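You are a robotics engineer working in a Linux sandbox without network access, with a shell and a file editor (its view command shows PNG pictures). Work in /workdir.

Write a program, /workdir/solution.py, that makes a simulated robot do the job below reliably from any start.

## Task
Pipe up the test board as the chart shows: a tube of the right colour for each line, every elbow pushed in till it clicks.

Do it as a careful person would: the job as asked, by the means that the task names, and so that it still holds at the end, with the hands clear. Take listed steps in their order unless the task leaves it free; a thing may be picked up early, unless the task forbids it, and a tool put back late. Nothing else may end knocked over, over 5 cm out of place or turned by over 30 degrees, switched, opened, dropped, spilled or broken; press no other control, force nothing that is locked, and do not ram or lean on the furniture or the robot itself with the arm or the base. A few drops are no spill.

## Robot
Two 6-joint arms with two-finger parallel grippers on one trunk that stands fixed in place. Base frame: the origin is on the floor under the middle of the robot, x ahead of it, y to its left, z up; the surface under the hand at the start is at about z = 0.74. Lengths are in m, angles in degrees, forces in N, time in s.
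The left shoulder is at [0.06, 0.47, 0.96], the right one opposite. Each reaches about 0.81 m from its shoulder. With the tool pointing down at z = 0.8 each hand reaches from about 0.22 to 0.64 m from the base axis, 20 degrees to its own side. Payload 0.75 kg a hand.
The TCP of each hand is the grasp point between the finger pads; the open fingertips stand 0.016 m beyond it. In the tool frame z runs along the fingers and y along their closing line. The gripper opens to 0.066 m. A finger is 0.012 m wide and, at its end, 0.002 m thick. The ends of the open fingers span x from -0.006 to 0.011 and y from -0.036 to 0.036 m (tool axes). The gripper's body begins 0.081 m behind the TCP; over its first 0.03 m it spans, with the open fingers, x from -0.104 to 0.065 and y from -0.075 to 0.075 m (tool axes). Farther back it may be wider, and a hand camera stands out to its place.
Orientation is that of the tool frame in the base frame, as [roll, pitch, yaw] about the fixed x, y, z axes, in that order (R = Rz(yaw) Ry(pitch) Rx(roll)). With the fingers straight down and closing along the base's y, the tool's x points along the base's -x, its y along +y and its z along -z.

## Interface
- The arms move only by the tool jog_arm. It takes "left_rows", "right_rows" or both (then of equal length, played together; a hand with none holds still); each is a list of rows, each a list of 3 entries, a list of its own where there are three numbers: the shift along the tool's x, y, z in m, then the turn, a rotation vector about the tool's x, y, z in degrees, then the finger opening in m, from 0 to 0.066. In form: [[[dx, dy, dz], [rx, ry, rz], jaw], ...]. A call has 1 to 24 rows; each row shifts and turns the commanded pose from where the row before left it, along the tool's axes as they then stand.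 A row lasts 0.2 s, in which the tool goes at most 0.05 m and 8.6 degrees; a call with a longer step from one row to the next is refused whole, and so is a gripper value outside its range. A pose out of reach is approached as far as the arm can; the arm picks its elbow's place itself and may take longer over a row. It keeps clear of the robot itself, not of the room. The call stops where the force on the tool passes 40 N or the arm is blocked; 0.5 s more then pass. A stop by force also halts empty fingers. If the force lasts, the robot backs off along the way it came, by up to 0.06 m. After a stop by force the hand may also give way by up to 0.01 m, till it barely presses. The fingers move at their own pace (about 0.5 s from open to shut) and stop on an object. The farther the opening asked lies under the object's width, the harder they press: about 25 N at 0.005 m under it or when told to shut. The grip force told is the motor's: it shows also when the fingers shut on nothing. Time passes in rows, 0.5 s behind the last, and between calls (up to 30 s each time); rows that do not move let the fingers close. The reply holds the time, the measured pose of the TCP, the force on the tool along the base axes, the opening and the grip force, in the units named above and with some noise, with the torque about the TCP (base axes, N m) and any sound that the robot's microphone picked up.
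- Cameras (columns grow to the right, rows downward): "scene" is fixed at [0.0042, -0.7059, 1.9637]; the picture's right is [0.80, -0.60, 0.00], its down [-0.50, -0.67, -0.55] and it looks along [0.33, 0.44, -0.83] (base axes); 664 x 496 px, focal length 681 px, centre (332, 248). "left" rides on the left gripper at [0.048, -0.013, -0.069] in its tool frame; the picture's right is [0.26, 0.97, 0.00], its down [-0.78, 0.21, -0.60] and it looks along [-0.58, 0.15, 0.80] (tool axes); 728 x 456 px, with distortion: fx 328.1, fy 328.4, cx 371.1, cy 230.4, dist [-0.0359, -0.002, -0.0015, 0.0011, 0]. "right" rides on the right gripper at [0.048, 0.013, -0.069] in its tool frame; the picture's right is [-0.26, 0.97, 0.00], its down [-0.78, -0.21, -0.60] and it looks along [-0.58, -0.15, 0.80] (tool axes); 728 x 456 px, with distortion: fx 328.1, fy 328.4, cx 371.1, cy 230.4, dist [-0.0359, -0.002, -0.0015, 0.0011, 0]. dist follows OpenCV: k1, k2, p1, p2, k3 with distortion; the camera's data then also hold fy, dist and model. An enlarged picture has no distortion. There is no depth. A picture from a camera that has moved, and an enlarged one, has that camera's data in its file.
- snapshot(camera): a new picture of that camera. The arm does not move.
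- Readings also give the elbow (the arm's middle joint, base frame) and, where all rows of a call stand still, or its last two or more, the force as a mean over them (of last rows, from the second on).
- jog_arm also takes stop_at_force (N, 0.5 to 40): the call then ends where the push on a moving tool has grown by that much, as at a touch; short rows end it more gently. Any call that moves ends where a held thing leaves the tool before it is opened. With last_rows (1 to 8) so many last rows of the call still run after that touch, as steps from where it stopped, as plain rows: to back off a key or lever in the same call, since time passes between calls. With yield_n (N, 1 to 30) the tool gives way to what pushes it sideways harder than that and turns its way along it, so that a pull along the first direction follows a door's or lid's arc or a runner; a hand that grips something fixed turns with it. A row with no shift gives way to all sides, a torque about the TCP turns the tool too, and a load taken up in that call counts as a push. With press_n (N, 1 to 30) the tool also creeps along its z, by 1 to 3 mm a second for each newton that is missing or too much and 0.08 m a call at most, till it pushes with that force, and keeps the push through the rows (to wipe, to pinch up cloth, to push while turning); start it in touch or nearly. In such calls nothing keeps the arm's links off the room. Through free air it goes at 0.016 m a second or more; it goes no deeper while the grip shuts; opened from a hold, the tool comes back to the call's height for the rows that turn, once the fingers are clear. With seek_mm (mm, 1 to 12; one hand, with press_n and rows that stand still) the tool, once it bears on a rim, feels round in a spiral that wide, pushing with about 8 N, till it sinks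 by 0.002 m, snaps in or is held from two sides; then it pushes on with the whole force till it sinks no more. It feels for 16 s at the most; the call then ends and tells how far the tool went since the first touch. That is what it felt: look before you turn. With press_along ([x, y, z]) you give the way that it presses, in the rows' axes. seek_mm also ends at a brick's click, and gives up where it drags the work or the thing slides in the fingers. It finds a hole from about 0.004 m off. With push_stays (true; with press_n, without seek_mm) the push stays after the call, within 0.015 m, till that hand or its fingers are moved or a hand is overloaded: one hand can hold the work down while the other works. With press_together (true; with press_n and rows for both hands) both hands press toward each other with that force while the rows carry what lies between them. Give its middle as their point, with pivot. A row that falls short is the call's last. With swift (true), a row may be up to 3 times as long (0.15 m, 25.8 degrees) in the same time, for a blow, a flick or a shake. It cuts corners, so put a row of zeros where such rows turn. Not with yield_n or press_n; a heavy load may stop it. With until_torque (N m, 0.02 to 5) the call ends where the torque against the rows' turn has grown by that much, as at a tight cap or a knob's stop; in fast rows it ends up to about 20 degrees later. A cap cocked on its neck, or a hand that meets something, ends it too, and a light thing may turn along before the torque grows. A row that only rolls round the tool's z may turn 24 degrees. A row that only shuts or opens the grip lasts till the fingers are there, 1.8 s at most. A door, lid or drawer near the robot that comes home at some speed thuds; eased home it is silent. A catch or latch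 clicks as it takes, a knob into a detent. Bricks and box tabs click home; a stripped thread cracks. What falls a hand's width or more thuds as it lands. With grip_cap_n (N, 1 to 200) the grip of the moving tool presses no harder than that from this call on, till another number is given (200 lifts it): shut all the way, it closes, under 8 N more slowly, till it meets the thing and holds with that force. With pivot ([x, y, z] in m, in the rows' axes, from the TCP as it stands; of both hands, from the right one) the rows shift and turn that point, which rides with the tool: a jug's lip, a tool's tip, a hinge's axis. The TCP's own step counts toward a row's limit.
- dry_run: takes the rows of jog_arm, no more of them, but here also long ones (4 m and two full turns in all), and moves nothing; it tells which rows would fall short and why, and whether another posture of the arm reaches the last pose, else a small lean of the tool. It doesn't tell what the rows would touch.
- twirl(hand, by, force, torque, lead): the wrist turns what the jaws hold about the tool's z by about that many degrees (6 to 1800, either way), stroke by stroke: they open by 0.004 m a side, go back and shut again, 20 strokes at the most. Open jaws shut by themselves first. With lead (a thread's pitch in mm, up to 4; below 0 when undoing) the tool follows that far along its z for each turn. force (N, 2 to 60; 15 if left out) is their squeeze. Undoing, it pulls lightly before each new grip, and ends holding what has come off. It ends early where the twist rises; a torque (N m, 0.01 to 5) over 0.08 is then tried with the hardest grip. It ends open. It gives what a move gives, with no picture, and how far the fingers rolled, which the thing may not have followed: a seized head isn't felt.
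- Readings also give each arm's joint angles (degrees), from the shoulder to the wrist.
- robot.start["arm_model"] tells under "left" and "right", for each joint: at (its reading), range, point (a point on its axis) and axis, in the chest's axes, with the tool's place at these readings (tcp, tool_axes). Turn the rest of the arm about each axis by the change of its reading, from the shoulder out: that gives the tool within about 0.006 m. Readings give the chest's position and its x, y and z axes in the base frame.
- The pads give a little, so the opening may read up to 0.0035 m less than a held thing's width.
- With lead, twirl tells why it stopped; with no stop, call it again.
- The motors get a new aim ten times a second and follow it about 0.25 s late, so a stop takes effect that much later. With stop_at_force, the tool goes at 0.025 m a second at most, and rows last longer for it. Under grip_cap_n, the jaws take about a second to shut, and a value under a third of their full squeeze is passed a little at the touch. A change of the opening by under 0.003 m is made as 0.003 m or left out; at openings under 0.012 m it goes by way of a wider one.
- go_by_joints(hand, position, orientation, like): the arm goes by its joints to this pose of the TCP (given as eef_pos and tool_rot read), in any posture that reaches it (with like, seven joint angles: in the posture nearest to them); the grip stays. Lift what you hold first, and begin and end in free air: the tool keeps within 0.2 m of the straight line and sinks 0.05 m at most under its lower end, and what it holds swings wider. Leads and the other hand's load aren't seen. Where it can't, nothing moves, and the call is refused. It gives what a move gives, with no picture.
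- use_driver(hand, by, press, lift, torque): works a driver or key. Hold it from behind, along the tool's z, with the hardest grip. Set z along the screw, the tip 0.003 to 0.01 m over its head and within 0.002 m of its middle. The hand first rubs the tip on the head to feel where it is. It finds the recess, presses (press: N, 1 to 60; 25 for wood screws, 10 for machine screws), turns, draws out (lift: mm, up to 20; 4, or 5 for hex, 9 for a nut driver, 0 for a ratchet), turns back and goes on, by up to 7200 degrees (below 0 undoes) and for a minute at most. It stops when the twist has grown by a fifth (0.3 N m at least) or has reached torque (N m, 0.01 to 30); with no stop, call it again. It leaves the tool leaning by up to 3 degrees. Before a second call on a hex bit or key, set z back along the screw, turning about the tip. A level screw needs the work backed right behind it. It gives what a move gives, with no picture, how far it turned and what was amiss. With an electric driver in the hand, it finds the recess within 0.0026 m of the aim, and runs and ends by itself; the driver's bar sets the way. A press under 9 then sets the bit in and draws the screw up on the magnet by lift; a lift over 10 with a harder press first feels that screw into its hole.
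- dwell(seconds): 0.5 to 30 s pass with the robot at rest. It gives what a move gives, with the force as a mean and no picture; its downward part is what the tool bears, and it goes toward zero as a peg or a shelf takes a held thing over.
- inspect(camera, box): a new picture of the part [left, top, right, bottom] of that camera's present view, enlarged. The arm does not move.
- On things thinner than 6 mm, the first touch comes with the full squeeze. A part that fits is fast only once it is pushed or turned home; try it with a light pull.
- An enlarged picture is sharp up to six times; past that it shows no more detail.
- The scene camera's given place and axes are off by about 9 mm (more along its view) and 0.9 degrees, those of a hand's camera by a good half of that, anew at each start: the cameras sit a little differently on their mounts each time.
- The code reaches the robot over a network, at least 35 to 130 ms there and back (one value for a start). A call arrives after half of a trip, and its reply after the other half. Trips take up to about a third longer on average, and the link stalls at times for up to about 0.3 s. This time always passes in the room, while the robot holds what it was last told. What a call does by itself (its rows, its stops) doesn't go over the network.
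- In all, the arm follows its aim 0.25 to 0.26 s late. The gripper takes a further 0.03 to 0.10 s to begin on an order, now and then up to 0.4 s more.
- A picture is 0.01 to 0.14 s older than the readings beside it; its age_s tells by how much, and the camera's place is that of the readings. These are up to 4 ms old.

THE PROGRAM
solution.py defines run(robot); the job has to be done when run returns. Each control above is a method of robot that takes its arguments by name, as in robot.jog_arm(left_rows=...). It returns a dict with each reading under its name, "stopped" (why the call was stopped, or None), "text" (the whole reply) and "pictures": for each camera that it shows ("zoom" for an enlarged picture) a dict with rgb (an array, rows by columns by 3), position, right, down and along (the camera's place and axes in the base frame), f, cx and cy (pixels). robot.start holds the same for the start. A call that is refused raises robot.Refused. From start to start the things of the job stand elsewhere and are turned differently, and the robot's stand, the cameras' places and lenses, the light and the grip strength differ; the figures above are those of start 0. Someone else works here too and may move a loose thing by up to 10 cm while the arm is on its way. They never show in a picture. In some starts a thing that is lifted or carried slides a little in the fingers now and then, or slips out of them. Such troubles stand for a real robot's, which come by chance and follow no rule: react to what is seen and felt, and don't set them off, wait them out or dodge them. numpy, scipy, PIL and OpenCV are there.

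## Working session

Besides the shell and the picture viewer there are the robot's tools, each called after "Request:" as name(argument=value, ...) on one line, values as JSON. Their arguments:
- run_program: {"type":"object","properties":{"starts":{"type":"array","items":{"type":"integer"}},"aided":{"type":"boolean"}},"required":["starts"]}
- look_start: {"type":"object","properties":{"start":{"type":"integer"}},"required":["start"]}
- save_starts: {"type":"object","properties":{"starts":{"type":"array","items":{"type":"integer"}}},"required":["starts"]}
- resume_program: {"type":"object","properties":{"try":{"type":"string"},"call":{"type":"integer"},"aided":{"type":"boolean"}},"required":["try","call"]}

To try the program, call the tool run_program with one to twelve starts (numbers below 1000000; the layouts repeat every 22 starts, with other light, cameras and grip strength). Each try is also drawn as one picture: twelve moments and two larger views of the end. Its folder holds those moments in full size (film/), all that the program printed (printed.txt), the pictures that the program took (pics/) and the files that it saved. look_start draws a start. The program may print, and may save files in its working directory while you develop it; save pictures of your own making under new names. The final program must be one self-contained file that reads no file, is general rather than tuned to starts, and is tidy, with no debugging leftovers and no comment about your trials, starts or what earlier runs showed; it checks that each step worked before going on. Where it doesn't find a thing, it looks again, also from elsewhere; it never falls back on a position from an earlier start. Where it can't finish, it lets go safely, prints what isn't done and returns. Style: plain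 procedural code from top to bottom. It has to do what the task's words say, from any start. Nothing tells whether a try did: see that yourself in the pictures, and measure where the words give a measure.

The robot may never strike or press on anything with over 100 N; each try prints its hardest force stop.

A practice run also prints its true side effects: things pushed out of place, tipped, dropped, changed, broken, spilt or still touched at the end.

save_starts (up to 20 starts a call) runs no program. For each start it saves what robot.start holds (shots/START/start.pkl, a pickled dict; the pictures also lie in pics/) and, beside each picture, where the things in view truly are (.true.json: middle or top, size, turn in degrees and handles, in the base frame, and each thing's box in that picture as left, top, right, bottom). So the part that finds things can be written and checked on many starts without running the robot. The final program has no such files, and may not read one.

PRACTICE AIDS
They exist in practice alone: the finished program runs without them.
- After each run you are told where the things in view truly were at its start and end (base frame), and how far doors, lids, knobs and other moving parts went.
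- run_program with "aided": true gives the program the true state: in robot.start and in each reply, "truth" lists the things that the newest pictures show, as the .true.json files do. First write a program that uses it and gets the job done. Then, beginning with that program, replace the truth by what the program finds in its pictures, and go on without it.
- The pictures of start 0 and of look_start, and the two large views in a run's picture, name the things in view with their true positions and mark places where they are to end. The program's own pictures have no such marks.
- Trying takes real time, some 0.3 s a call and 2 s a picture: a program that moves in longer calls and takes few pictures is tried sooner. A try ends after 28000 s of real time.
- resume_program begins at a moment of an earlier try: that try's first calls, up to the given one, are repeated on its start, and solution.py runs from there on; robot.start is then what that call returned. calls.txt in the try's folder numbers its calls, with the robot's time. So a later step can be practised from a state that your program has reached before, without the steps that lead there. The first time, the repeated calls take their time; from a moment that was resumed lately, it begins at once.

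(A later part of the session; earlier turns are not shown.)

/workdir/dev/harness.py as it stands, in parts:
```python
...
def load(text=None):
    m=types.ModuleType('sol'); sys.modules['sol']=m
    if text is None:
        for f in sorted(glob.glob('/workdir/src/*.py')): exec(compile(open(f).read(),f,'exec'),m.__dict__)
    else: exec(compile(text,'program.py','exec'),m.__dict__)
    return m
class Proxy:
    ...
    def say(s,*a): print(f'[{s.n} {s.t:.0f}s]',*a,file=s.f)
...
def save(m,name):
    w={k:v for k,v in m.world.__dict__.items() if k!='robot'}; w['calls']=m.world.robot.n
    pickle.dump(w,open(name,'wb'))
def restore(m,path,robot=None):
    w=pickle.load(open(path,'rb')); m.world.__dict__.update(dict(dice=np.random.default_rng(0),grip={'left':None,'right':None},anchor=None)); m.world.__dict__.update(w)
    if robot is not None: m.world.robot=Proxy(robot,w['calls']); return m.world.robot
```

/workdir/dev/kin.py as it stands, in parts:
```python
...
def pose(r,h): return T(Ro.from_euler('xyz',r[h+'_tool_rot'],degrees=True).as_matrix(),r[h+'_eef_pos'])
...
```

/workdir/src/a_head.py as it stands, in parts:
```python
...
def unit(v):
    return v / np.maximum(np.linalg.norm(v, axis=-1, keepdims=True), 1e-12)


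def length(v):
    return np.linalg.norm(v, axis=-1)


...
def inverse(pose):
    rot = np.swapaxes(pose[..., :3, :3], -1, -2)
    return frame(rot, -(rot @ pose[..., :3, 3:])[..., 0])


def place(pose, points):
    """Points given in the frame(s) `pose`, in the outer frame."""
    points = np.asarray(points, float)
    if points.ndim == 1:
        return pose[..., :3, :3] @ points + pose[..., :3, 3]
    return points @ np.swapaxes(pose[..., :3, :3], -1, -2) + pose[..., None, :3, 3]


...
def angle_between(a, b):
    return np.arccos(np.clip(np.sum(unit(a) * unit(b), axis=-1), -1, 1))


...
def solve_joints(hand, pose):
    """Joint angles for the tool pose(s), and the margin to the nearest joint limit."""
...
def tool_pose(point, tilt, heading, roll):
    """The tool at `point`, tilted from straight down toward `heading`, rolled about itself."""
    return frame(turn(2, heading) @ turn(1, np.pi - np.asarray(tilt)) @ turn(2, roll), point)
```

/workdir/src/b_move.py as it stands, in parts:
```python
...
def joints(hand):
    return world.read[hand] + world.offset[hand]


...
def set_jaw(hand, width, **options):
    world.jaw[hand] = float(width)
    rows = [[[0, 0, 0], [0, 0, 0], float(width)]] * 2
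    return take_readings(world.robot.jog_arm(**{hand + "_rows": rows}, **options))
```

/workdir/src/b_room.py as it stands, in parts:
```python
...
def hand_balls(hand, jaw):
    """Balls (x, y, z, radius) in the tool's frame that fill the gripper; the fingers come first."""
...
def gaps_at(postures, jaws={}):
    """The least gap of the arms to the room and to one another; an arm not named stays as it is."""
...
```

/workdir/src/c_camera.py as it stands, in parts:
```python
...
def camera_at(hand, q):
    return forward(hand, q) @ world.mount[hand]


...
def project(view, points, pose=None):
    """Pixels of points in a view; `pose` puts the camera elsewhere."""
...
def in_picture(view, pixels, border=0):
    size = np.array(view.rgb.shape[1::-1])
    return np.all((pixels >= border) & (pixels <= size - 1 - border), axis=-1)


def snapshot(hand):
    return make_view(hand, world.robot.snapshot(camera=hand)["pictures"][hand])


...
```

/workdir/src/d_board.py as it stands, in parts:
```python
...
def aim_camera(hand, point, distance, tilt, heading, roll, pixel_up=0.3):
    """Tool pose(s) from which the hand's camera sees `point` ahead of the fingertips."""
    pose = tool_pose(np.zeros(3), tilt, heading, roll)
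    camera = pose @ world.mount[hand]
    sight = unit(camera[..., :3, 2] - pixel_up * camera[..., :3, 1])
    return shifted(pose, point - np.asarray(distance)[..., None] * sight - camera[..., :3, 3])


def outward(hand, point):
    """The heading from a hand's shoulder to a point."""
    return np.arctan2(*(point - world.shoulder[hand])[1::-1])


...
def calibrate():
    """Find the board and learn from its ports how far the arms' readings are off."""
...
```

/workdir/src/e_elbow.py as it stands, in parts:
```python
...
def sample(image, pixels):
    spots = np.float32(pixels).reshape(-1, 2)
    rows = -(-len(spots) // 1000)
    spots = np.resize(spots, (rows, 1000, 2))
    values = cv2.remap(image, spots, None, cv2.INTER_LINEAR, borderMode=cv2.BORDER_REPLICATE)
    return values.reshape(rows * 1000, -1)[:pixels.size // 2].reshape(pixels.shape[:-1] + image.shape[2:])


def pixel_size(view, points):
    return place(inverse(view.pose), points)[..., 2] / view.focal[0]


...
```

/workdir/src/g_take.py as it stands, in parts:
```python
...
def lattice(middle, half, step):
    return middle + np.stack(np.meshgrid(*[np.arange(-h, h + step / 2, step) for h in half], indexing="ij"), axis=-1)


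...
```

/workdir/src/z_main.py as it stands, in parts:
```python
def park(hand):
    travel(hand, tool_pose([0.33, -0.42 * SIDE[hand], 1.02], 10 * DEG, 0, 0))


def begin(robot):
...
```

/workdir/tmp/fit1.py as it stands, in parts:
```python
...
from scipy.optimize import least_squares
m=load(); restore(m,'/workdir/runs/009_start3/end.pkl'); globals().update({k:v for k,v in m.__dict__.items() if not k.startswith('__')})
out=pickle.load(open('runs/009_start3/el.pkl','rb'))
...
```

View /workdir/tmp/a.png

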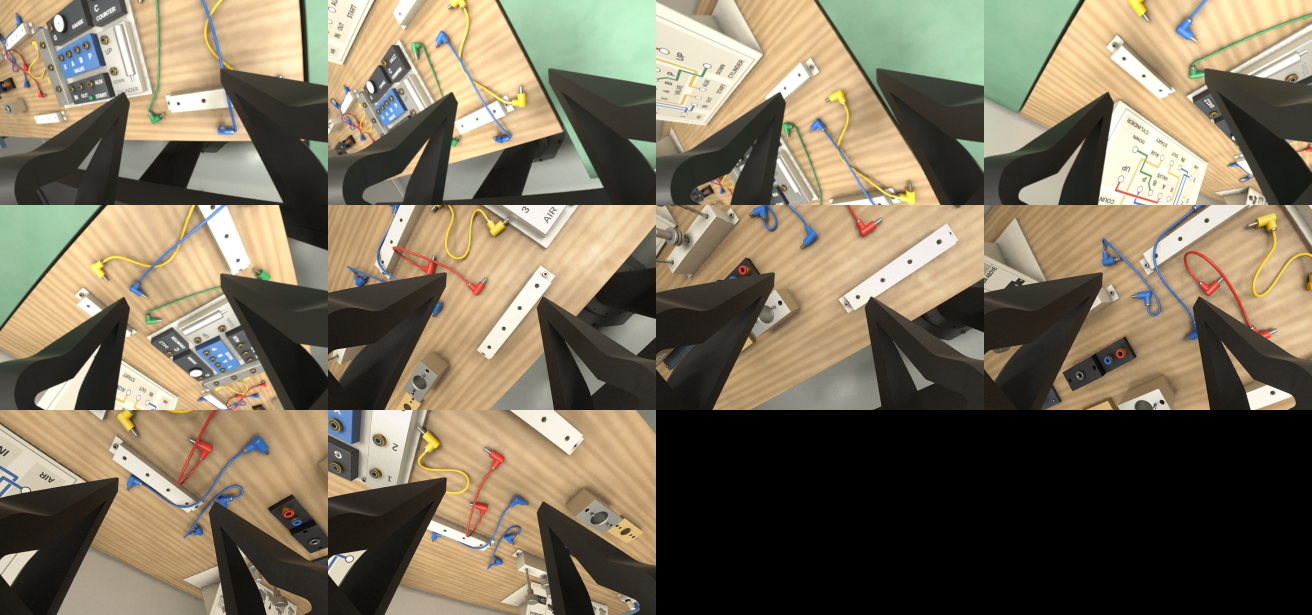

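```bash
cd /workdir; cat > src/f_table.py <<'EOF'


# ---------------------------------------------------------------- finding the tubes on the table

def side_of_table(hand, step):
    """Points all over the part of the table that a hand picks from."""
    return lattice(np.array([0.48, -0.02 - 0.28 * SIDE[hand], TABLE_Z]), (0.27, 0.25, 0), step)[:, :, 0]


def unhidden(view):
    """The pixels of a hand's picture that its own open fingers leave free."""
    mask = np.ones(view.rgb.shape[:2], np.uint8)
    balls = hand_balls(view.hand, JAW_OPEN)[:FINGER_BALLS]
    middles = place(view.pose @ inverse(world.mount[view.hand]), balls[:, :3])
    for pixel, radius in zip(project(view, middles), (balls[:, 3] + 0.002) / pixel_size(view, middles)):
        cv2.circle(mask, pixel.astype(int).tolist(), int(radius), 0, -1)
    return mask


def look_over(hand, points, count, distance=0.34):
    """Pictures that between them show each of the points from several directions."""
    draw, lens = world.dice.uniform, world.lens[hand]
    aims = points[world.dice.integers(len(points), size=2000)]
    poses = aim_camera(hand, aims, distance * draw(0.9, 1.15, 2000), draw(0, 55, 2000) * DEG,
                       outward(hand, points.mean(axis=0)) + draw(-90, 90, 2000) * DEG, draw(-np.pi, np.pi, 2000), 0.4)
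    q, margin = solve_joints(hand, poses)
    q = q[(margin > 8 * DEG) & (poses[:, 2, 3] > 0.92)][:500]
    q = q[gaps_at({hand: q}) > 0.03]
    cameras = camera_at(hand, q)
    pixels, sights = project(lens, points, cameras), points - cameras[:, None, :3, 3]
    worth = (in_picture(lens, pixels, 8) * sample(unhidden(lens), pixels)
             * np.clip(2 + 5 * (-unit(sights)[..., 2] - 0.9), 0, 1) * np.clip(3.5 - 2 * length(sights) / distance, 0, 1))
    seen, novelty, chosen = np.zeros(len(points)), np.ones(worth.shape), []
    for _ in range(count):
        n = np.argmax((worth * novelty) @ 0.55 ** seen)
        seen += worth[n] * novelty[n]
        novelty = np.minimum(novelty, 1 - worth[n] * np.maximum(0, 1 - angle_between(sights, sights[n]) / (25 * DEG)))
        chosen.append(q[n])
    views = []
    set_jaw(hand, JAW_OPEN)
    while chosen:
        if go({hand: chosen.pop(int(np.argmin(length(np.array(chosen) - joints(hand)))))}):
            views.append(snapshot(hand))
    return views
EOF
cat > tmp/t.py <<'EOF'
from harness import *
import cv2
m=load(); globals().update({k:v for k,v in m.__dict__.items() if not k.startswith('__') and k!='grid'})
restore(m,'/workdir/runs/006_start12/calib.pkl')
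vs,truth=pickle.load(open('/workdir/runs/006_start12/views.pkl','rb'))
ims=[]
for v in (vs[1],vs[6]):
    im=v.rgb[...,::-1].copy(); cv2.drawContours(im,cv2.findContours(unhidden(v),cv2.RETR_LIST,cv2.CHAIN_APPROX_NONE)[0],-1,(0,255,0),1); ims.append(cv2.resize(im,None,fx=.7,fy=.7))
cv2.imwrite('/workdir/tmp/a.png',np.hstack(ims))
got=[]; m.go=lambda g: got.append(g) or False; m.set_jaw=lambda *a:0
for h in HANDS:
    for o in HANDS: world.read[o]=solve_joints(o,tool_pose([0.33, -0.42 * SIDE[o], 1.02], 10 * DEG, 0, 0))[0]
    pts=side_of_table(h,0.05).reshape(-1,3); got.clear(); t=time.time(); look_over(h,pts,10); print(time.time()-t)
    q=np.array([g[h] for g in got]); C=camera_at(h,q); print(np.c_[C[:,:3,3],C[:,:3,2],q/DEG].round(2))
    px=project(world.lens[h],pts,C); s=in_picture(world.lens[h],px,8)*sample(unhidden(world.lens[h]),px)*(length(pts-C[:,None,:3,3])<0.55); print(s.sum(0).reshape(side_of_table(h,0.05).shape[:2]))
EOF
dev/py tmp/t.py
```

```text
0.08537745475769043
[[   0.19    0.29    1.05    0.55   -0.17   -0.82   35.18  -21.16  128.28   16.67   66.56   21.1 ]
 [   0.45    0.5     1.06    0.25   -0.35   -0.91    7.89    6.83   98.94  -18.23   68.99  -79.06]
 [   0.35    0.34    1.04    0.12    0.28   -0.95   49.15   -3.73  131.64  -58.5    68.15  -85.61]
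 [   0.48    0.19    1.1    -0.13    0.09   -0.99   26.3    10.75   89.25   19.96   58.22  128.08]
 [   0.54    0.38    1.07   -0.22   -0.44   -0.87   17.13   15.31   84.53   -3.21   66.35 -131.51]
 [   0.64    0.15    1.06    0.11   -0.04   -0.99   20.75   52.76   32.82   31.32   66.82  105.9 ]
 [   0.37   -0.      1.1    -0.08    0.52   -0.85   52.93   32.6    49.73    3.38   93.63  135.83]
 [   0.59    0.24    1.08   -0.06   -0.29   -0.96   27.5    24.12   75.99   -8.36   45.57 -150.95]
 [   0.13    0.14    1.03    0.39    0.13   -0.91   89.45  -12.9   139.26  -60.58   38.16 -135.81]
 [   0.64    0.53    1.12   -0.13   -0.26   -0.96   -1.86   27.74   59.49   -5.27   69.84 -160.1 ]]
[[4 4 5 4 3 4 3 5 4 2 1]
 [4 5 5 4 4 4 5 5 6 4 4]
 [5 5 5 4 4 6 6 6 6 6 5]
 [6 6 8 7 7 7 8 5 6 7 6]
 [6 7 8 6 7 7 8 6 6 6 6]
 [5 8 7 6 8 7 6 6 5 5 5]
 [4 6 7 6 7 7 7 7 5 5 4]
 [3 6 6 6 7 7 6 5 4 3 3]
 [3 4 6 7 7 5 6 6 5 4 3]
 [3 4 5 6 5 6 5 3 3 4 2]
 [3 4 4 7 6 6 5 4 3 3 2]
 [3 3 3 4 5 5 4 3 2 2 2]]
0.04985308647155762
[[   0.17   -0.5     1.05    0.55    0.23   -0.81   46.27  -50.06  152.07  -37.19   78.92  -36.22]
 [   0.53   -0.31    1.09    0.29   -0.02   -0.96    6.58   32.34   58.56   30.07   89.12   46.36]
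 [   0.48   -0.41    1.1     0.02    0.22   -0.97   21.17    4.17   98.38  -26.38   66.69 -105.8 ]
 [   0.4    -0.27    1.08   -0.22   -0.08   -0.97   23.19   -7.78  116.06   18.79   52.9   133.92]
 [   0.34   -0.54    1.07    0.03    0.3    -0.95    2.77  -23.66  131.    -19.4    56.65 -117.68]
 [   0.39   -0.11    1.07    0.11   -0.33   -0.94   43.84    8.92   94.67    0.86   54.03  131.16]
 [   0.51   -0.09    1.12    0.14   -0.27   -0.95   32.58   40.7    36.1    13.93   86.98  104.08]
 [   0.63   -0.21    1.08    0.09   -0.36   -0.93   23.28   34.37   57.38   -8.57   57.75  143.23]
 [   0.66   -0.5     1.06    0.1     0.47   -0.88    2.86   37.26   52.62   -6.28   67.05 -124.94]
 [   0.24   -0.34    1.07   -0.     -0.03   -1.     52.5   -46.95  149.96  -25.44   49.05 -151.77]]
[[3 3 3 3 3 6 4 5 4 4 4]
 [2 4 5 5 5 5 6 6 7 4 4]
 [4 4 4 6 7 7 6 6 7 4 4]
 [4 5 5 7 7 7 8 7 7 6 4]
 [4 6 5 8 7 7 7 6 6 4 3]
 [5 6 8 7 6 7 6 6 7 4 3]
 [6 6 7 6 9 7 7 8 6 4 2]
 [6 6 6 6 8 8 5 5 5 5 3]
 [4 6 8 8 7 7 4 4 5 5 4]
 [3 4 6 6 7 6 6 6 5 5 2]
 [3 4 5 6 6 5 5 6 6 4 2]
 [2 3 4 5 5 5 5 4 3 2 2]]
```

View /workdir/tmp/a.png

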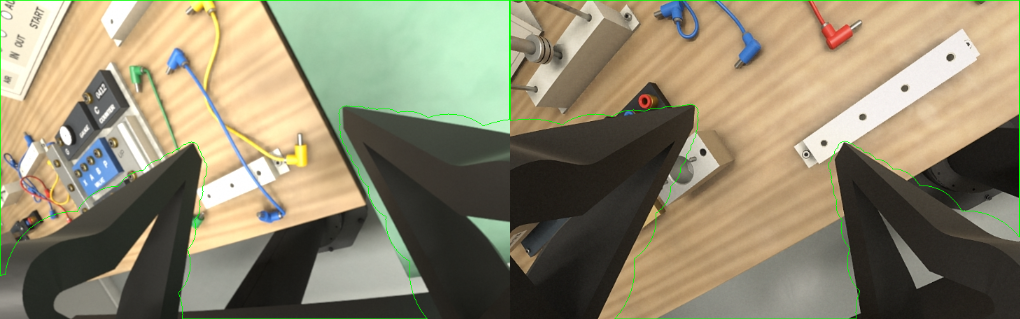

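```bash
cd /workdir; df -h . | tail -1; sed -i 's/(balls\[:, 3\] + 0.002) \/ pixel_size/(balls[:, 3] + 0.003) \/ pixel_size/' src/f_table.py; cat > solution.py <<'EOF'
import sys; sys.path.insert(0,'/workdir/dev')
from harness import *
def run(robot):
    m=load(); P=Proxy(robot); globals().update({k:v for k,v in m.__dict__.items() if k!='run' and not k.startswith('__')})
    begin(P); calibrate(); P.say('board',world.board[:3,3],world.calibration[0]/DEG)
    save(m,'calib.pkl'); views={}
    for h in ('right','left'):
        park(OTHER[h]); views[h]=look_over(h,side_of_table(h,0.05).reshape(-1,3),10)
    pickle.dump((views,robot.start['truth']),open('views.pkl','wb'))
    park('left'); save(m,'end.pkl')
EOF
```

```text
/dev/vda        252G  2.2G   79G   3% /
```

Request:
run_program(starts=[0,1,2,3,4,5,6,7,8,9,10], aided=true)

```text
start 0: the program ran to its end; ended at 144 s after 89 calls; force stops 0; side effects: none; picture: runs/025_start0/film.png
truly, at the start (base frame, m): blue air tube middle [0.59, 0.162, 0.755]; blue elbow middle [0.464, 0.187, 0.747], turned -103.0 degrees; blue elbow middle [0.702, 0.181, 0.747], turned 42.0 degrees; blue air tube middle [0.623, -0.318, 0.755]; blue elbow middle [0.51, -0.368, 0.746], turned -91.0 degrees; blue elbow middle [0.713, -0.34, 0.748], turned -103.0 degrees; blue air tube middle [0.485, 0.333, 0.743]; blue elbow middle [0.365, 0.323, 0.746], turned -82.0 degrees; blue elbow middle [0.588, 0.337, 0.747], turned -123.0 degrees; yellow air tube middle [0.415, 0.147, 0.751]; yellow elbow middle [0.34, 0.103, 0.751], turned -102.0 degrees; yellow elbow middle [0.541, 0.141, 0.746], turned 57.0 degrees; yellow air tube middle [0.535, -0.459, 0.744]; yellow elbow middle [0.409, -0.478, 0.747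], turned -74.0 degrees; yellow elbow middle [0.586, -0.426, 0.746], turned -85.0 degrees; red air tube middle [0.641, 0.212, 0.753]
truly, at the end (base frame, m): blue air tube middle [0.59, 0.162, 0.755]; blue elbow middle [0.464, 0.187, 0.747], turned -103.0 degrees; blue elbow middle [0.702, 0.181, 0.747], turned 42.0 degrees; blue air tube middle [0.623, -0.318, 0.755]; blue elbow middle [0.51, -0.368, 0.746], turned -91.0 degrees; blue elbow middle [0.713, -0.34, 0.748], turned -103.0 degrees; blue air tube middle [0.485, 0.333, 0.743]; blue elbow middle [0.365, 0.323, 0.746], turned -82.0 degrees; blue elbow middle [0.588, 0.337, 0.747], turned -123.0 degrees; yellow air tube middle [0.415, 0.147, 0.751]; yellow elbow middle [0.34, 0.103, 0.751], turned -102.0 degrees; yellow elbow middle [0.541, 0.141, 0.746], turned 57.0 degrees; yellow air tube middle [0.535, -0.459, 0.744]; yellow elbow middle [0.409, -0.478, 0.747], turned -74.0 degrees; yellow elbow middle [0.586, -0.426, 0.746], turned -85.0 degrees; red air tube middle [0.641, 0.212, 0.753]

start 1: the program ran to its end; ended at 158 s after 91 calls; force stops 0; side effects: none; picture: runs/025_start1/film.png
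truly, at the start (base frame, m): blue air tube middle [0.482, 0.238, 0.757]; blue elbow middle [0.388, 0.217, 0.754], turned -129.0 degrees; blue elbow middle [0.485, 0.264, 0.747], turned 73.0 degrees; blue air tube middle [0.439, -0.252, 0.744]; blue elbow middle [0.38, -0.297, 0.747], turned -112.0 degrees; blue elbow middle [0.499, -0.204, 0.747], turned 43.0 degrees; blue air tube middle [0.459, 0.359, 0.757]; blue elbow middle [0.423, 0.397, 0.746], turned -18.0 degrees; blue elbow middle [0.508, 0.383, 0.747], turned -13.0 degrees; yellow air tube middle [0.342, 0.223, 0.751]; yellow elbow middle [0.285, 0.199, 0.749], turned 138.0 degrees; yellow elbow middle [0.462, 0.191, 0.746], turned 97.0 degrees; yellow air tube middle [0.36, -0.339, 0.743]; yellow elbow middle [0.276, -0.353, 0.747], turned -45.0 degrees; yellow elbow middle [0.482, -0.316, 0.746], turned -152.0 degrees; red air tube middle [0.464, 0.282, 0.748]
truly, at the end (base frame, m): blue air tube middle [0.482, 0.238, 0.757]; blue elbow middle [0.388, 0.217, 0.754], turned -129.0 degrees; blue elbow middle [0.485, 0.264, 0.747], turned 73.0 degrees; blue air tube middle [0.439, -0.252, 0.744]; blue elbow middle [0.38, -0.297, 0.747], turned -112.0 degrees; blue elbow middle [0.499, -0.204, 0.747], turned 43.0 degrees; blue air tube middle [0.459, 0.359, 0.757]; blue elbow middle [0.423, 0.397, 0.746], turned -18.0 degrees; blue elbow middle [0.508, 0.383, 0.747], turned -13.0 degrees; yellow air tube middle [0.342, 0.223, 0.751]; yellow elbow middle [0.285, 0.199, 0.749], turned 138.0 degrees; yellow elbow middle [0.462, 0.191, 0.746], turned 97.0 degrees; yellow air tube middle [0.36, -0.339, 0.743]; yellow elbow middle [0.276, -0.353, 0.747], turned -45.0 degrees; yellow elbow middle [0.482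, -0.316, 0.746], turned -152.0 degrees; red air tube middle [0.464, 0.282, 0.748]

start 2: the program ran to its end; ended at 146 s after 90 calls; force stops 0; side effects: none; picture: runs/025_start2/film.png
truly, at the start (base frame, m): blue air tube middle [0.43, 0.203, 0.751]; blue elbow middle [0.378, 0.173, 0.746], turned -151.0 degrees; blue elbow middle [0.489, 0.214, 0.747], turned -160.0 degrees; blue air tube middle [0.375, -0.302, 0.753]; blue elbow middle [0.256, -0.32, 0.748], turned -168.0 degrees; blue elbow middle [0.458, -0.329, 0.748], turned -112.0 degrees; blue air tube middle [0.431, 0.357, 0.745]; blue elbow middle [0.329, 0.361, 0.747], turned 130.0 degrees; blue elbow middle [0.533, 0.392, 0.747], turned -37.0 degrees; yellow air tube middle [0.379, 0.119, 0.747]; yellow elbow middle [0.305, 0.068, 0.756], turned -97.0 degrees; yellow elbow middle [0.481, 0.173, 0.746], turned -120.0 degrees; yellow air tube middle [0.503, -0.365, 0.755]; yellow elbow middle [0.416, -0.391, 0.746], turned 130.0 degrees; yellow elbow middle [0.631, -0.351, 0.748], turned -26.0 degrees; red air tube middle [0.523, 0.254, 0.755]
truly, at the end (base frame, m): blue air tube middle [0.43, 0.203, 0.751]; blue elbow middle [0.378, 0.173, 0.746], turned -151.0 degrees; blue elbow middle [0.489, 0.214, 0.747], turned -160.0 degrees; blue air tube middle [0.375, -0.302, 0.753]; blue elbow middle [0.256, -0.32, 0.748], turned -168.0 degrees; blue elbow middle [0.458, -0.329, 0.748], turned -112.0 degrees; blue air tube middle [0.431, 0.357, 0.745]; blue elbow middle [0.329, 0.361, 0.747], turned 130.0 degrees; blue elbow middle [0.533, 0.392, 0.747], turned -37.0 degrees; yellow air tube middle [0.379, 0.119, 0.747]; yellow elbow middle [0.305, 0.068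, 0.756], turned -97.0 degrees; yellow elbow middle [0.481, 0.173, 0.746], turned -120.0 degrees; yellow air tube middle [0.503, -0.365, 0.755]; yellow elbow middle [0.416, -0.391, 0.746], turned 130.0 degrees; yellow elbow middle [0.631, -0.351, 0.748], turned -26.0 degrees; red air tube middle [0.523, 0.254, 0.755]

start 3: the program ran to its end; ended at 146 s after 91 calls; force stops 0; side effects: none; picture: runs/025_start3/film.png
truly, at the start (base frame, m): blue air tube middle [0.366, 0.219, 0.754]; blue elbow middle [0.267, 0.232, 0.753], turned -97.0 degrees; blue elbow middle [0.495, 0.209, 0.746], turned 166.0 degrees; blue air tube middle [0.64, -0.257, 0.743]; blue elbow middle [0.588, -0.142, 0.746], turned -179.0 degrees; blue elbow middle [0.624, -0.33, 0.747], turned 141.0 degrees; blue air tube middle [0.632, 0.353, 0.747]; blue elbow middle [0.513, 0.352, 0.747], turned 127.0 degrees; blue elbow middle [0.675, 0.383, 0.748], turned 177.0 degrees; yellow air tube middle [0.391, 0.128, 0.744]; yellow elbow middle [0.284, 0.112, 0.746], turned -151.0 degrees; yellow elbow middle [0.491, 0.158, 0.746], turned -92.0 degrees; yellow air tube middle [0.402, -0.384, 0.755]; yellow elbow middle [0.353, -0.372, 0.746], turned 150.0 degrees; yellow elbow middle [0.525, -0.387, 0.746], turned -180.0 degrees; red air tube middle [0.462, 0.323, 0.751]
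truly, at the end (base frame, m): blue air tube middle [0.366, 0.219, 0.754]; blue elbow middle [0.267, 0.232, 0.753], turned -97.0 degrees; blue elbow middle [0.495, 0.209, 0.746], turned 166.0 degrees; blue air tube middle [0.64, -0.257, 0.743]; blue elbow middle [0.588, -0.142, 0.746], turned -179.0 degrees; blue elbow middle [0.624, -0.33, 0.747], turned 141.0 degrees; blue air tube middle [0.632, 0.353, 0.747]; blue elbow middle [0.513, 0.352, 0.747], turned 127.0 degrees; blue elbow middle [0.675, 0.383, 0.748], turned 177.0 degrees; yellow air tube middle [0.391, 0.128, 0.744]; yellow elbow middle [0.284, 0.112, 0.746], turned -151.0 degrees; yellow elbow middle [0.491, 0.158, 0.746], turned -92.0 degrees; yellow air tube middle [0.402, -0.384, 0.755]; yellow elbow middle [0.353, -0.372, 0.746], turned 150.0 degrees; yellow elbow middle [0.525, -0.387, 0.746], turned -180.0 degrees; red air tube middle [0.462, 0.323, 0.751]

start 4: the program ran to its end; ended at 155 s after 91 calls; force stops 0; side effects: none; picture: runs/025_start4/film.png
truly, at the start (base frame, m): blue air tube middle [0.566, 0.197, 0.756]; blue elbow middle [0.442, 0.226, 0.748], turned 109.0 degrees; blue elbow middle [0.694, 0.178, 0.746], turned 120.0 degrees; blue air tube middle [0.373, -0.321, 0.752]; blue elbow middle [0.253, -0.322, 0.747], turned -76.0 degrees; blue elbow middle [0.499, -0.318, 0.748], turned 76.0 degrees; blue air tube middle [0.446, 0.309, 0.744]; blue elbow middle [0.373, 0.275, 0.746], turned 115.0 degrees; blue elbow middle [0.493, 0.296, 0.747], turned -140.0 degrees; yellow air tube middle [0.467, 0.135, 0.746]; yellow elbow middle [0.355, 0.172, 0.747], turned 74.0 degrees; yellow elbow middle [0.589, 0.09, 0.747], turned -53.0 degrees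; yellow air tube middle [0.399, -0.419, 0.743]; yellow elbow middle [0.288, -0.411, 0.747], turned 88.0 degrees; yellow elbow middle [0.49, -0.366, 0.746], turned -92.0 degrees; red air tube middle [0.379, 0.282, 0.756]
truly, at the end (base frame, m): blue air tube middle [0.566, 0.197, 0.756]; blue elbow middle [0.442, 0.226, 0.748], turned 109.0 degrees; blue elbow middle [0.694, 0.178, 0.746], turned 120.0 degrees; blue air tube middle [0.373, -0.321, 0.752]; blue elbow middle [0.253, -0.322, 0.747], turned -76.0 degrees; blue elbow middle [0.499, -0.318, 0.748], turned 76.0 degrees; blue air tube middle [0.446, 0.309, 0.744]; blue elbow middle [0.373, 0.275, 0.746], turned 115.0 degrees; blue elbow middle [0.493, 0.296, 0.747], turned -140.0 degrees; yellow air tube middle [0.467, 0.135, 0.746]; yellow elbow middle [0.355, 0.172, 0.747], turned 74.0 degrees; yellow elbow middle [0.589, 0.09, 0.747], turned -53.0 degrees; yellow air tube middle [0.399, -0.419, 0.743]; yellow elbow middle [0.288, -0.411, 0.747], turned 88.0 degrees; yellow elbow middle [0.49, -0.366, 0.746], turned -92.0 degrees; red air tube middle [0.379, 0.282, 0.756]

start 5: the program ran to its end; ended at 142 s after 89 calls; force stops 0; side effects: none; picture: runs/025_start5/film.png
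truly, at the start (base frame, m): blue air tube middle [0.334, 0.198, 0.746]; blue elbow middle [0.255, 0.213, 0.746], turned -99.0 degrees; blue elbow middle [0.424, 0.248, 0.747], turned -62.0 degrees; blue air tube middle [0.525, -0.388, 0.75]; blue elbow middle [0.41, -0.374, 0.749], turned -75.0 degrees; blue elbow middle [0.604, -0.326, 0.747], turned 58.0 degrees; blue air tube middle [0.437, 0.339, 0.759]; blue elbow middle [0.375, 0.277, 0.746], turned 96.0 degrees; blue elbow middle [0.487, 0.303, 0.746], turned 43.0 degrees; yellow air tube middle [0.366, 0.142, 0.743]; yellow elbow middle [0.277, 0.114, 0.748], turned 152.0 degrees; yellow elbow middle [0.481, 0.169, 0.746], turned 93.0 degrees; yellow air tube middle [0.434, -0.375, 0.746]; yellow elbow middle [0.365, -0.386, 0.746], turned 99.0 degrees; yellow elbow middle [0.51, -0.367, 0.746], turned -83.0 degrees; red air tube middle [0.438, 0.265, 0.766]
truly, at the end (base frame, m): blue air tube middle [0.334, 0.198, 0.746]; blue elbow middle [0.255, 0.213, 0.746], turned -99.0 degrees; blue elbow middle [0.424, 0.248, 0.747], turned -62.0 degrees; blue air tube middle [0.525, -0.388, 0.75]; blue elbow middle [0.41, -0.374, 0.749], turned -75.0 degrees; blue elbow middle [0.604, -0.326, 0.747], turned 58.0 degrees; blue air tube middle [0.437, 0.339, 0.759]; blue elbow middle [0.375, 0.277, 0.746], turned 96.0 degrees; blue elbow middle [0.487, 0.303, 0.746], turned 43.0 degrees; yellow air tube middle [0.366, 0.142, 0.743]; yellow elbow middle [0.277, 0.114, 0.748], turned 152.0 degrees; yellow elbow middle [0.481, 0.169, 0.746], turned 93.0 degrees; yellow air tube middle [0.434, -0.375, 0.746]; yellow elbow middle [0.365, -0.386, 0.746], turned 99.0 degrees; yellow elbow middle [0.51, -0.367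, 0.746], turned -83.0 degrees; red air tube middle [0.438, 0.265, 0.766]

start 6: the program ran to its end; ended at 147 s after 90 calls; force stops 0; side effects: none; picture: runs/025_start6/film.png
truly, at the start (base frame, m): blue air tube middle [0.574, 0.23, 0.768]; blue elbow middle [0.461, 0.228, 0.746], turned -8.0 degrees; blue elbow middle [0.604, 0.217, 0.746], turned -25.0 degrees; blue air tube middle [0.502, -0.3, 0.753]; blue elbow middle [0.375, -0.325, 0.746], turned -158.0 degrees; blue elbow middle [0.631, -0.285, 0.76], turned -95.0 degrees; blue air tube middle [0.436, 0.41, 0.743]; blue elbow middle [0.313, 0.386, 0.746], turned 20.0 degrees; blue elbow middle [0.54, 0.388, 0.747], turned -124.0 degrees; yellow air tube middle [0.451, 0.156, 0.743]; yellow elbow middle [0.39, 0.146, 0.749], turned -43.0 degrees; yellow elbow middle [0.48, 0.144, 0.746], turned -102.0 degrees; yellow air tube middle [0.377, -0.371, 0.743]; yellow elbow middle [0.284, -0.411, 0.749], turned 167.0 degrees; yellow elbow middle [0.5, -0.373, 0.751], turned 162.0 degrees; red air tube middle [0.574, 0.356, 0.75]
truly, at the end (base frame, m): blue air tube middle [0.574, 0.23, 0.768]; blue elbow middle [0.461, 0.228, 0.746], turned -8.0 degrees; blue elbow middle [0.604, 0.217, 0.746], turned -25.0 degrees; blue air tube middle [0.502, -0.3, 0.753]; blue elbow middle [0.375, -0.325, 0.746], turned -158.0 degrees; blue elbow middle [0.631, -0.285, 0.76], turned -95.0 degrees; blue air tube middle [0.436, 0.41, 0.743]; blue elbow middle [0.313, 0.386, 0.746], turned 20.0 degrees; blue elbow middle [0.54, 0.388, 0.747], turned -124.0 degrees; yellow air tube middle [0.451, 0.156, 0.743]; yellow elbow middle [0.39, 0.146, 0.749], turned -43.0 degrees;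 yellow elbow middle [0.48, 0.144, 0.746], turned -102.0 degrees; yellow air tube middle [0.377, -0.371, 0.743]; yellow elbow middle [0.284, -0.411, 0.749], turned 167.0 degrees; yellow elbow middle [0.5, -0.373, 0.751], turned 162.0 degrees; red air tube middle [0.574, 0.356, 0.75]

start 7: the program ran to its end; ended at 142 s after 89 calls; force stops 0; side effects: none; picture: runs/025_start7/film.png
truly, at the start (base frame, m): blue air tube middle [0.465, 0.164, 0.749]; blue elbow middle [0.426, 0.127, 0.746], turned 165.0 degrees; blue elbow middle [0.536, 0.165, 0.747], turned -138.0 degrees; blue air tube middle [0.412, -0.343, 0.756]; blue elbow middle [0.287, -0.331, 0.749], turned 98.0 degrees; blue elbow middle [0.541, -0.338, 0.747], turned 92.0 degrees; blue air tube middle [0.58, 0.341, 0.743]; blue elbow middle [0.456, 0.329, 0.746], turned -106.0 degrees; blue elbow middle [0.678, 0.354, 0.748], turned -21.0 degrees; yellow air tube middle [0.501, 0.1, 0.744]; yellow elbow middle [0.41, 0.088, 0.746], turned 112.0 degrees; yellow elbow middle [0.607, 0.068, 0.754], turned 70.0 degrees; yellow air tube middle [0.507, -0.412, 0.753]; yellow elbow middle [0.414, -0.43, 0.747], turned 109.0 degrees; yellow elbow middle [0.616, -0.395, 0.765], turned 90.0 degrees; red air tube middle [0.504, 0.247, 0.76]
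truly, at the end (base frame, m): blue air tube middle [0.465, 0.164, 0.749]; blue elbow middle [0.426, 0.127, 0.746], turned 165.0 degrees; blue elbow middle [0.536, 0.165, 0.747], turned -138.0 degrees; blue air tube middle [0.412, -0.343, 0.756]; blue elbow middle [0.287, -0.331, 0.749], turned 98.0 degrees; blue elbow middle [0.541, -0.338, 0.747], turned 92.0 degrees; blue air tube middle [0.58, 0.341, 0.743]; blue elbow middle [0.456, 0.329, 0.746], turned -106.0 degrees; blue elbow middle [0.678, 0.354, 0.748], turned -21.0 degrees; yellow air tube middle [0.501, 0.1, 0.744]; yellow elbow middle [0.41, 0.088, 0.746], turned 112.0 degrees; yellow elbow middle [0.607, 0.068, 0.754], turned 70.0 degrees; yellow air tube middle [0.507, -0.412, 0.753]; yellow elbow middle [0.414, -0.43, 0.747], turned 109.0 degrees; yellow elbow middle [0.616, -0.395, 0.765], turned 90.0 degrees; red air tube middle [0.504, 0.247, 0.76]

start 8: the program ran to its end; ended at 153 s after 89 calls; force stops 0; side effects: none; picture: runs/025_start8/film.png
truly, at the start (base frame, m): blue air tube middle [0.564, 0.249, 0.756]; blue elbow middle [0.44, 0.215, 0.747], turned -83.0 degrees; blue elbow middle [0.667, 0.23, 0.746], turned 74.0 degrees; blue air tube middle [0.483, -0.281, 0.762]; blue elbow middle [0.385, -0.312, 0.749], turned -35.0 degrees; blue elbow middle [0.49, -0.299, 0.755], turned 79.0 degrees; blue air tube middle [0.443, 0.386, 0.743]; blue elbow middle [0.315, 0.374, 0.747], turned 120.0 degrees; blue elbow middle [0.53, 0.414, 0.751], turned 69.0 degrees; yellow air tube middle [0.454, 0.142, 0.756]; yellow elbow middle [0.374, 0.168, 0.746], turned -109.0 degrees; yellow elbow middle [0.49, 0.168, 0.746], turned 9.0 degrees; yellow air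 tube middle [0.416, -0.391, 0.748]; yellow elbow middle [0.328, -0.415, 0.746], turned 141.0 degrees; yellow elbow middle [0.52, -0.394, 0.746], turned 40.0 degrees; red air tube middle [0.474, 0.268, 0.761]
truly, at the end (base frame, m): blue air tube middle [0.564, 0.249, 0.756]; blue elbow middle [0.44, 0.215, 0.747], turned -83.0 degrees; blue elbow middle [0.667, 0.23, 0.746], turned 74.0 degrees; blue air tube middle [0.483, -0.281, 0.762]; blue elbow middle [0.385, -0.312, 0.749], turned -35.0 degrees; blue elbow middle [0.49, -0.299, 0.755], turned 79.0 degrees; blue air tube middle [0.443, 0.386, 0.743]; blue elbow middle [0.315, 0.374, 0.747], turned 120.0 degrees; blue elbow middle [0.53, 0.414, 0.751], turned 69.0 degrees; yellow air tube middle [0.454, 0.142, 0.756]; yellow elbow middle [0.374, 0.168, 0.746], turned -109.0 degrees; yellow elbow middle [0.49, 0.168, 0.746], turned 9.0 degrees; yellow air tube middle [0.416, -0.391, 0.748]; yellow elbow middle [0.328, -0.415, 0.746], turned 141.0 degrees; yellow elbow middle [0.52, -0.394, 0.746], turned 40.0 degrees; red air tube middle [0.474, 0.268, 0.761]

start 9: the program ran to its end; ended at 148 s after 91 calls; force stops 0; side effects: none; picture: runs/025_start9/film.png
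truly, at the start (base frame, m): blue air tube middle [0.373, 0.188, 0.759]; blue elbow middle [0.375, 0.175, 0.746], turned -177.0 degrees; blue elbow middle [0.478, 0.201, 0.746], turned 176.0 degrees; blue air tube middle [0.456, -0.289, 0.763]; blue elbow middle [0.377, -0.332, 0.746], turned 78.0 degrees; blue elbow middle [0.492, -0.308, 0.746], turned 5.0 degrees; blue air tube middle [0.467, 0.324, 0.765]; blue elbow middle [0.38, 0.28, 0.746], turned 54.0 degrees; blue elbow middle [0.49, 0.303, 0.746], turned 10.0 degrees; yellow air tube middle [0.344, 0.168, 0.75]; yellow elbow middle [0.275, 0.117, 0.746], turned 139.0 degrees; yellow elbow middle [0.451, 0.234, 0.746], turned -145.0 degrees; yellow air tube middle [0.397, -0.373, 0.748]; yellow elbow middle [0.309, -0.384, 0.748], turned -33.0 degrees; yellow elbow middle [0.521, -0.344, 0.746], turned -162.0 degrees; red air tube middle [0.379, 0.273, 0.755]
truly, at the end (base frame, m): blue air tube middle [0.373, 0.188, 0.759]; blue elbow middle [0.375, 0.175, 0.746], turned -177.0 degrees; blue elbow middle [0.478, 0.201, 0.746], turned 176.0 degrees; blue air tube middle [0.456, -0.289, 0.763]; blue elbow middle [0.377, -0.332, 0.746], turned 78.0 degrees; blue elbow middle [0.492, -0.308, 0.746], turned 5.0 degrees; blue air tube middle [0.467, 0.324, 0.765]; blue elbow middle [0.38, 0.28, 0.746], turned 54.0 degrees; blue elbow middle [0.49, 0.303, 0.746], turned 10.0 degrees; yellow air tube middle [0.344, 0.168, 0.75]; yellow elbow middle [0.275, 0.117, 0.746], turned 139.0 degrees; yellow elbow middle [0.451, 0.234, 0.746], turned -145.0 degrees; yellow air tube middle [0.397, -0.373, 0.748]; yellow elbow middle [0.309, -0.384, 0.748], turned -33.0 degrees; yellow elbow middle [0.521, -0.344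, 0.746], turned -162.0 degrees; red air tube middle [0.379, 0.273, 0.755]

start 10: the program ran to its end; ended at 148 s after 89 calls; force stops 0; side effects: none; picture: runs/025_start10/film.png
truly, at the start (base frame, m): blue air tube middle [0.41, 0.284, 0.753]; blue elbow middle [0.301, 0.259, 0.747], turned -121.0 degrees; blue elbow middle [0.538, 0.304, 0.746], turned -180.0 degrees; blue air tube middle [0.457, -0.267, 0.756]; blue elbow middle [0.424, -0.265, 0.75], turned -126.0 degrees; blue elbow middle [0.529, -0.265, 0.748], turned -64.0 degrees; blue air tube middle [0.491, 0.457, 0.743]; blue elbow middle [0.367, 0.431, 0.746], turned -23.0 degrees; blue elbow middle [0.586, 0.437, 0.747], turned -100.0 degrees; yellow air tube middle [0.443, 0.229, 0.75]; yellow elbow middle [0.334, 0.175, 0.747], turned -134.0 degrees; yellow elbow middle [0.536, 0.221, 0.746], turned 52.0 degrees; yellow air tube middle [0.46, -0.311, 0.743]; yellow elbow middle [0.34, -0.348, 0.746], turned -2.0 degrees; yellow elbow middle [0.559, -0.347, 0.746], turned 97.0 degrees; red air tube middle [0.553, 0.332, 0.746]
truly, at the end (base frame, m): blue air tube middle [0.41, 0.284, 0.753]; blue elbow middle [0.301, 0.259, 0.747], turned -121.0 degrees; blue elbow middle [0.538, 0.304, 0.746], turned -180.0 degrees; blue air tube middle [0.457, -0.267, 0.756]; blue elbow middle [0.424, -0.265, 0.75], turned -126.0 degrees; blue elbow middle [0.529, -0.265, 0.748], turned -64.0 degrees; blue air tube middle [0.491, 0.457, 0.743]; blue elbow middle [0.367, 0.431, 0.746], turned -23.0 degrees; blue elbow middle [0.586, 0.437, 0.747], turned -100.0 degrees; yellow air tube middle [0.443, 0.229, 0.75]; yellow elbow middle [0.334, 0.175, 0.747], turned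 -134.0 degrees; yellow elbow middle [0.536, 0.221, 0.746], turned 52.0 degrees; yellow air tube middle [0.46, -0.311, 0.743]; yellow elbow middle [0.34, -0.348, 0.746], turned -2.0 degrees; yellow elbow middle [0.559, -0.347, 0.746], turned 97.0 degrees; red air tube middle [0.553, 0.332, 0.746]
```

```bash
cd /workdir; for s in 0 1 2 3 4 5 6 7 8 9 10; do grep board runs/025_start$s/log.txt; done; cat > dev/top.py <<'EOF'
from harness import *
import cv2
def top(m,views,h,step=0.0016,z=0.744):
    pts=m.side_of_table(h,0.05); xs=np.arange(pts[...,0].max(),pts[...,0].min(),-step); ys=np.arange(pts[...,1].max(),pts[...,1].min(),-step)
    G=np.stack([*np.meshgrid(xs,ys,indexing='ij'),np.full((len(xs),len(ys)),z)],-1); best=np.full(G.shape[:2],-1.); im=np.zeros(G.shape,np.uint8)
    for v in views:
        px=m.project(v,G); w=m.in_picture(v,px,2)*m.sample(m.unhidden(v),px)*(-m.unit(G-v.pose[:3,3])[...,2]); k=w>best; im[k]=m.sample(v.rgb,px)[k]; best[k]=w[k]
    return im[...,::-1].copy(),lambda p:np.stack([(ys[0]-p[...,1])/step,(xs[0]-p[...,0])/step],-1).round().astype(np.int32)
def run_dir(s): return [d for d in sorted(glob.glob(f'/workdir/runs/0*_start{s}')) if os.path.exists(d+'/views.pkl') and d.split('/')[-1]>'025'][0]
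def sheet(ims,cols):
    H=max(i.shape[0] for i in ims); W=max(i.shape[1] for i in ims); ims=[np.pad(i,((0,H-i.shape[0]),(0,W-i.shape[1]),(0,0))) for i in ims]
    while len(ims)%cols: ims.append(ims[0]*0)
    cv2.imwrite('/workdir/tmp/a.png',np.vstack([np.hstack(ims[i:i+cols]) for i in range(0,len(ims),cols)]))
EOF
cat > tmp/t.py <<'EOF'
from top import *
m=load(); ims=[]
for s in range(0,10):
    d=run_dir(s); restore(m,d+'/end.pkl'); views,_=pickle.load(open(d+'/views.pkl','rb'))
    for h in m.HANDS:
        im,f=top(m,views[h],h); cv2.putText(im,str(s),(5,20),0,0.7,(255,0,255),2); ims.append(im)
sheet(ims,4)
EOF
dev/py tmp/t.py
```

```text
[44 78s] board [ 0.5011 -0.0895  0.7731] -0.8617632805867477
[44 81s] board [0.4508 0.0157 0.7733] -0.19908541472406835
[44 79s] board [ 0.4499 -0.0334  0.7729] -0.7432180754080459
[44 73s] board [ 0.4534 -0.0321  0.7726] 0.19490792908136648
[44 79s] board [ 0.4572 -0.036   0.7732] -0.2588480129336483
[43 75s] board [ 0.4595 -0.0364  0.7733] -0.3741089662183542
[44 78s] board [ 0.4543 -0.0341  0.7738] 0.20755741266442151
[43 76s] board [ 0.5017 -0.0854  0.7734] -0.7232187160004466
[44 83s] board [ 0.4558 -0.043   0.7724] -0.8511576784031809
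[45 80s] board [ 0.4574 -0.0359  0.7741] -0.9655185875531973
[43 78s] board [0.5022 0.0209 0.7739] 0.4099906146430947
0 right [ 0.3598 -0.3575  0.9932] [-0.1898  0.4658 -0.8643]
1 right [ 0.3259 -0.4833  0.9898] [-0.0249  0.4915 -0.8705]
2 right [ 0.487  -0.4801  0.9827] [ 0.0939  0.5171 -0.8508]
3 right [ 0.4471 -0.3917  0.978 ] [ 0.559   0.456  -0.6925]
4 right [ 0.3465 -0.386   0.9963] [ 0.3806  0.469  -0.7969]
5 left [0.3145 0.1953 1.0035] [ 0.124   0.2338 -0.9643]
6 left [0.3131 0.3141 1.0058] [ 0.0554  0.2556 -0.9652]
7 left [0.4861 0.3108 0.9983] [ 0.0917  0.2377 -0.967 ]
8 left [0.4335 0.2202 0.9829] [ 0.6335  0.2399 -0.7356]
9 left [0.3176 0.2151 0.9973] [ 0.5544  0.2176 -0.8033]
Traceback (most recent call last):
  File "/workdir/tmp/t.py", line 4, in <module>
    d=run_dir(s); restore(m,d+'/end.pkl'); views,_=pickle.load(open(d+'/views.pkl','rb'))
      ^^^^^^^
NameError: name 'run_dir' is not defined
```

View /workdir/tmp/a.png

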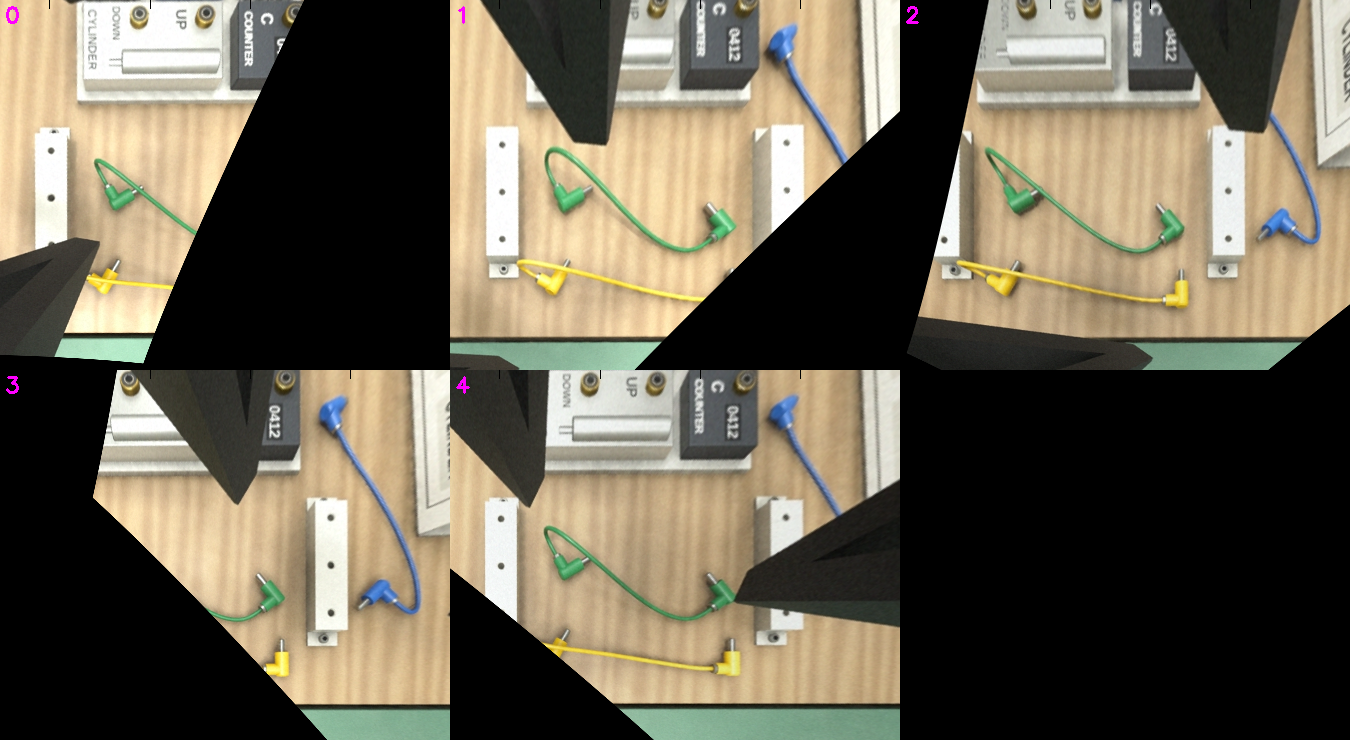

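```bash
cd /workdir; mkdir -p tmp/old; for f in tmp/*.py; do [ $f != tmp/t.py ] && mv $f tmp/old/; done; dev/py tmp/t.py
```

```text
(no output)
```

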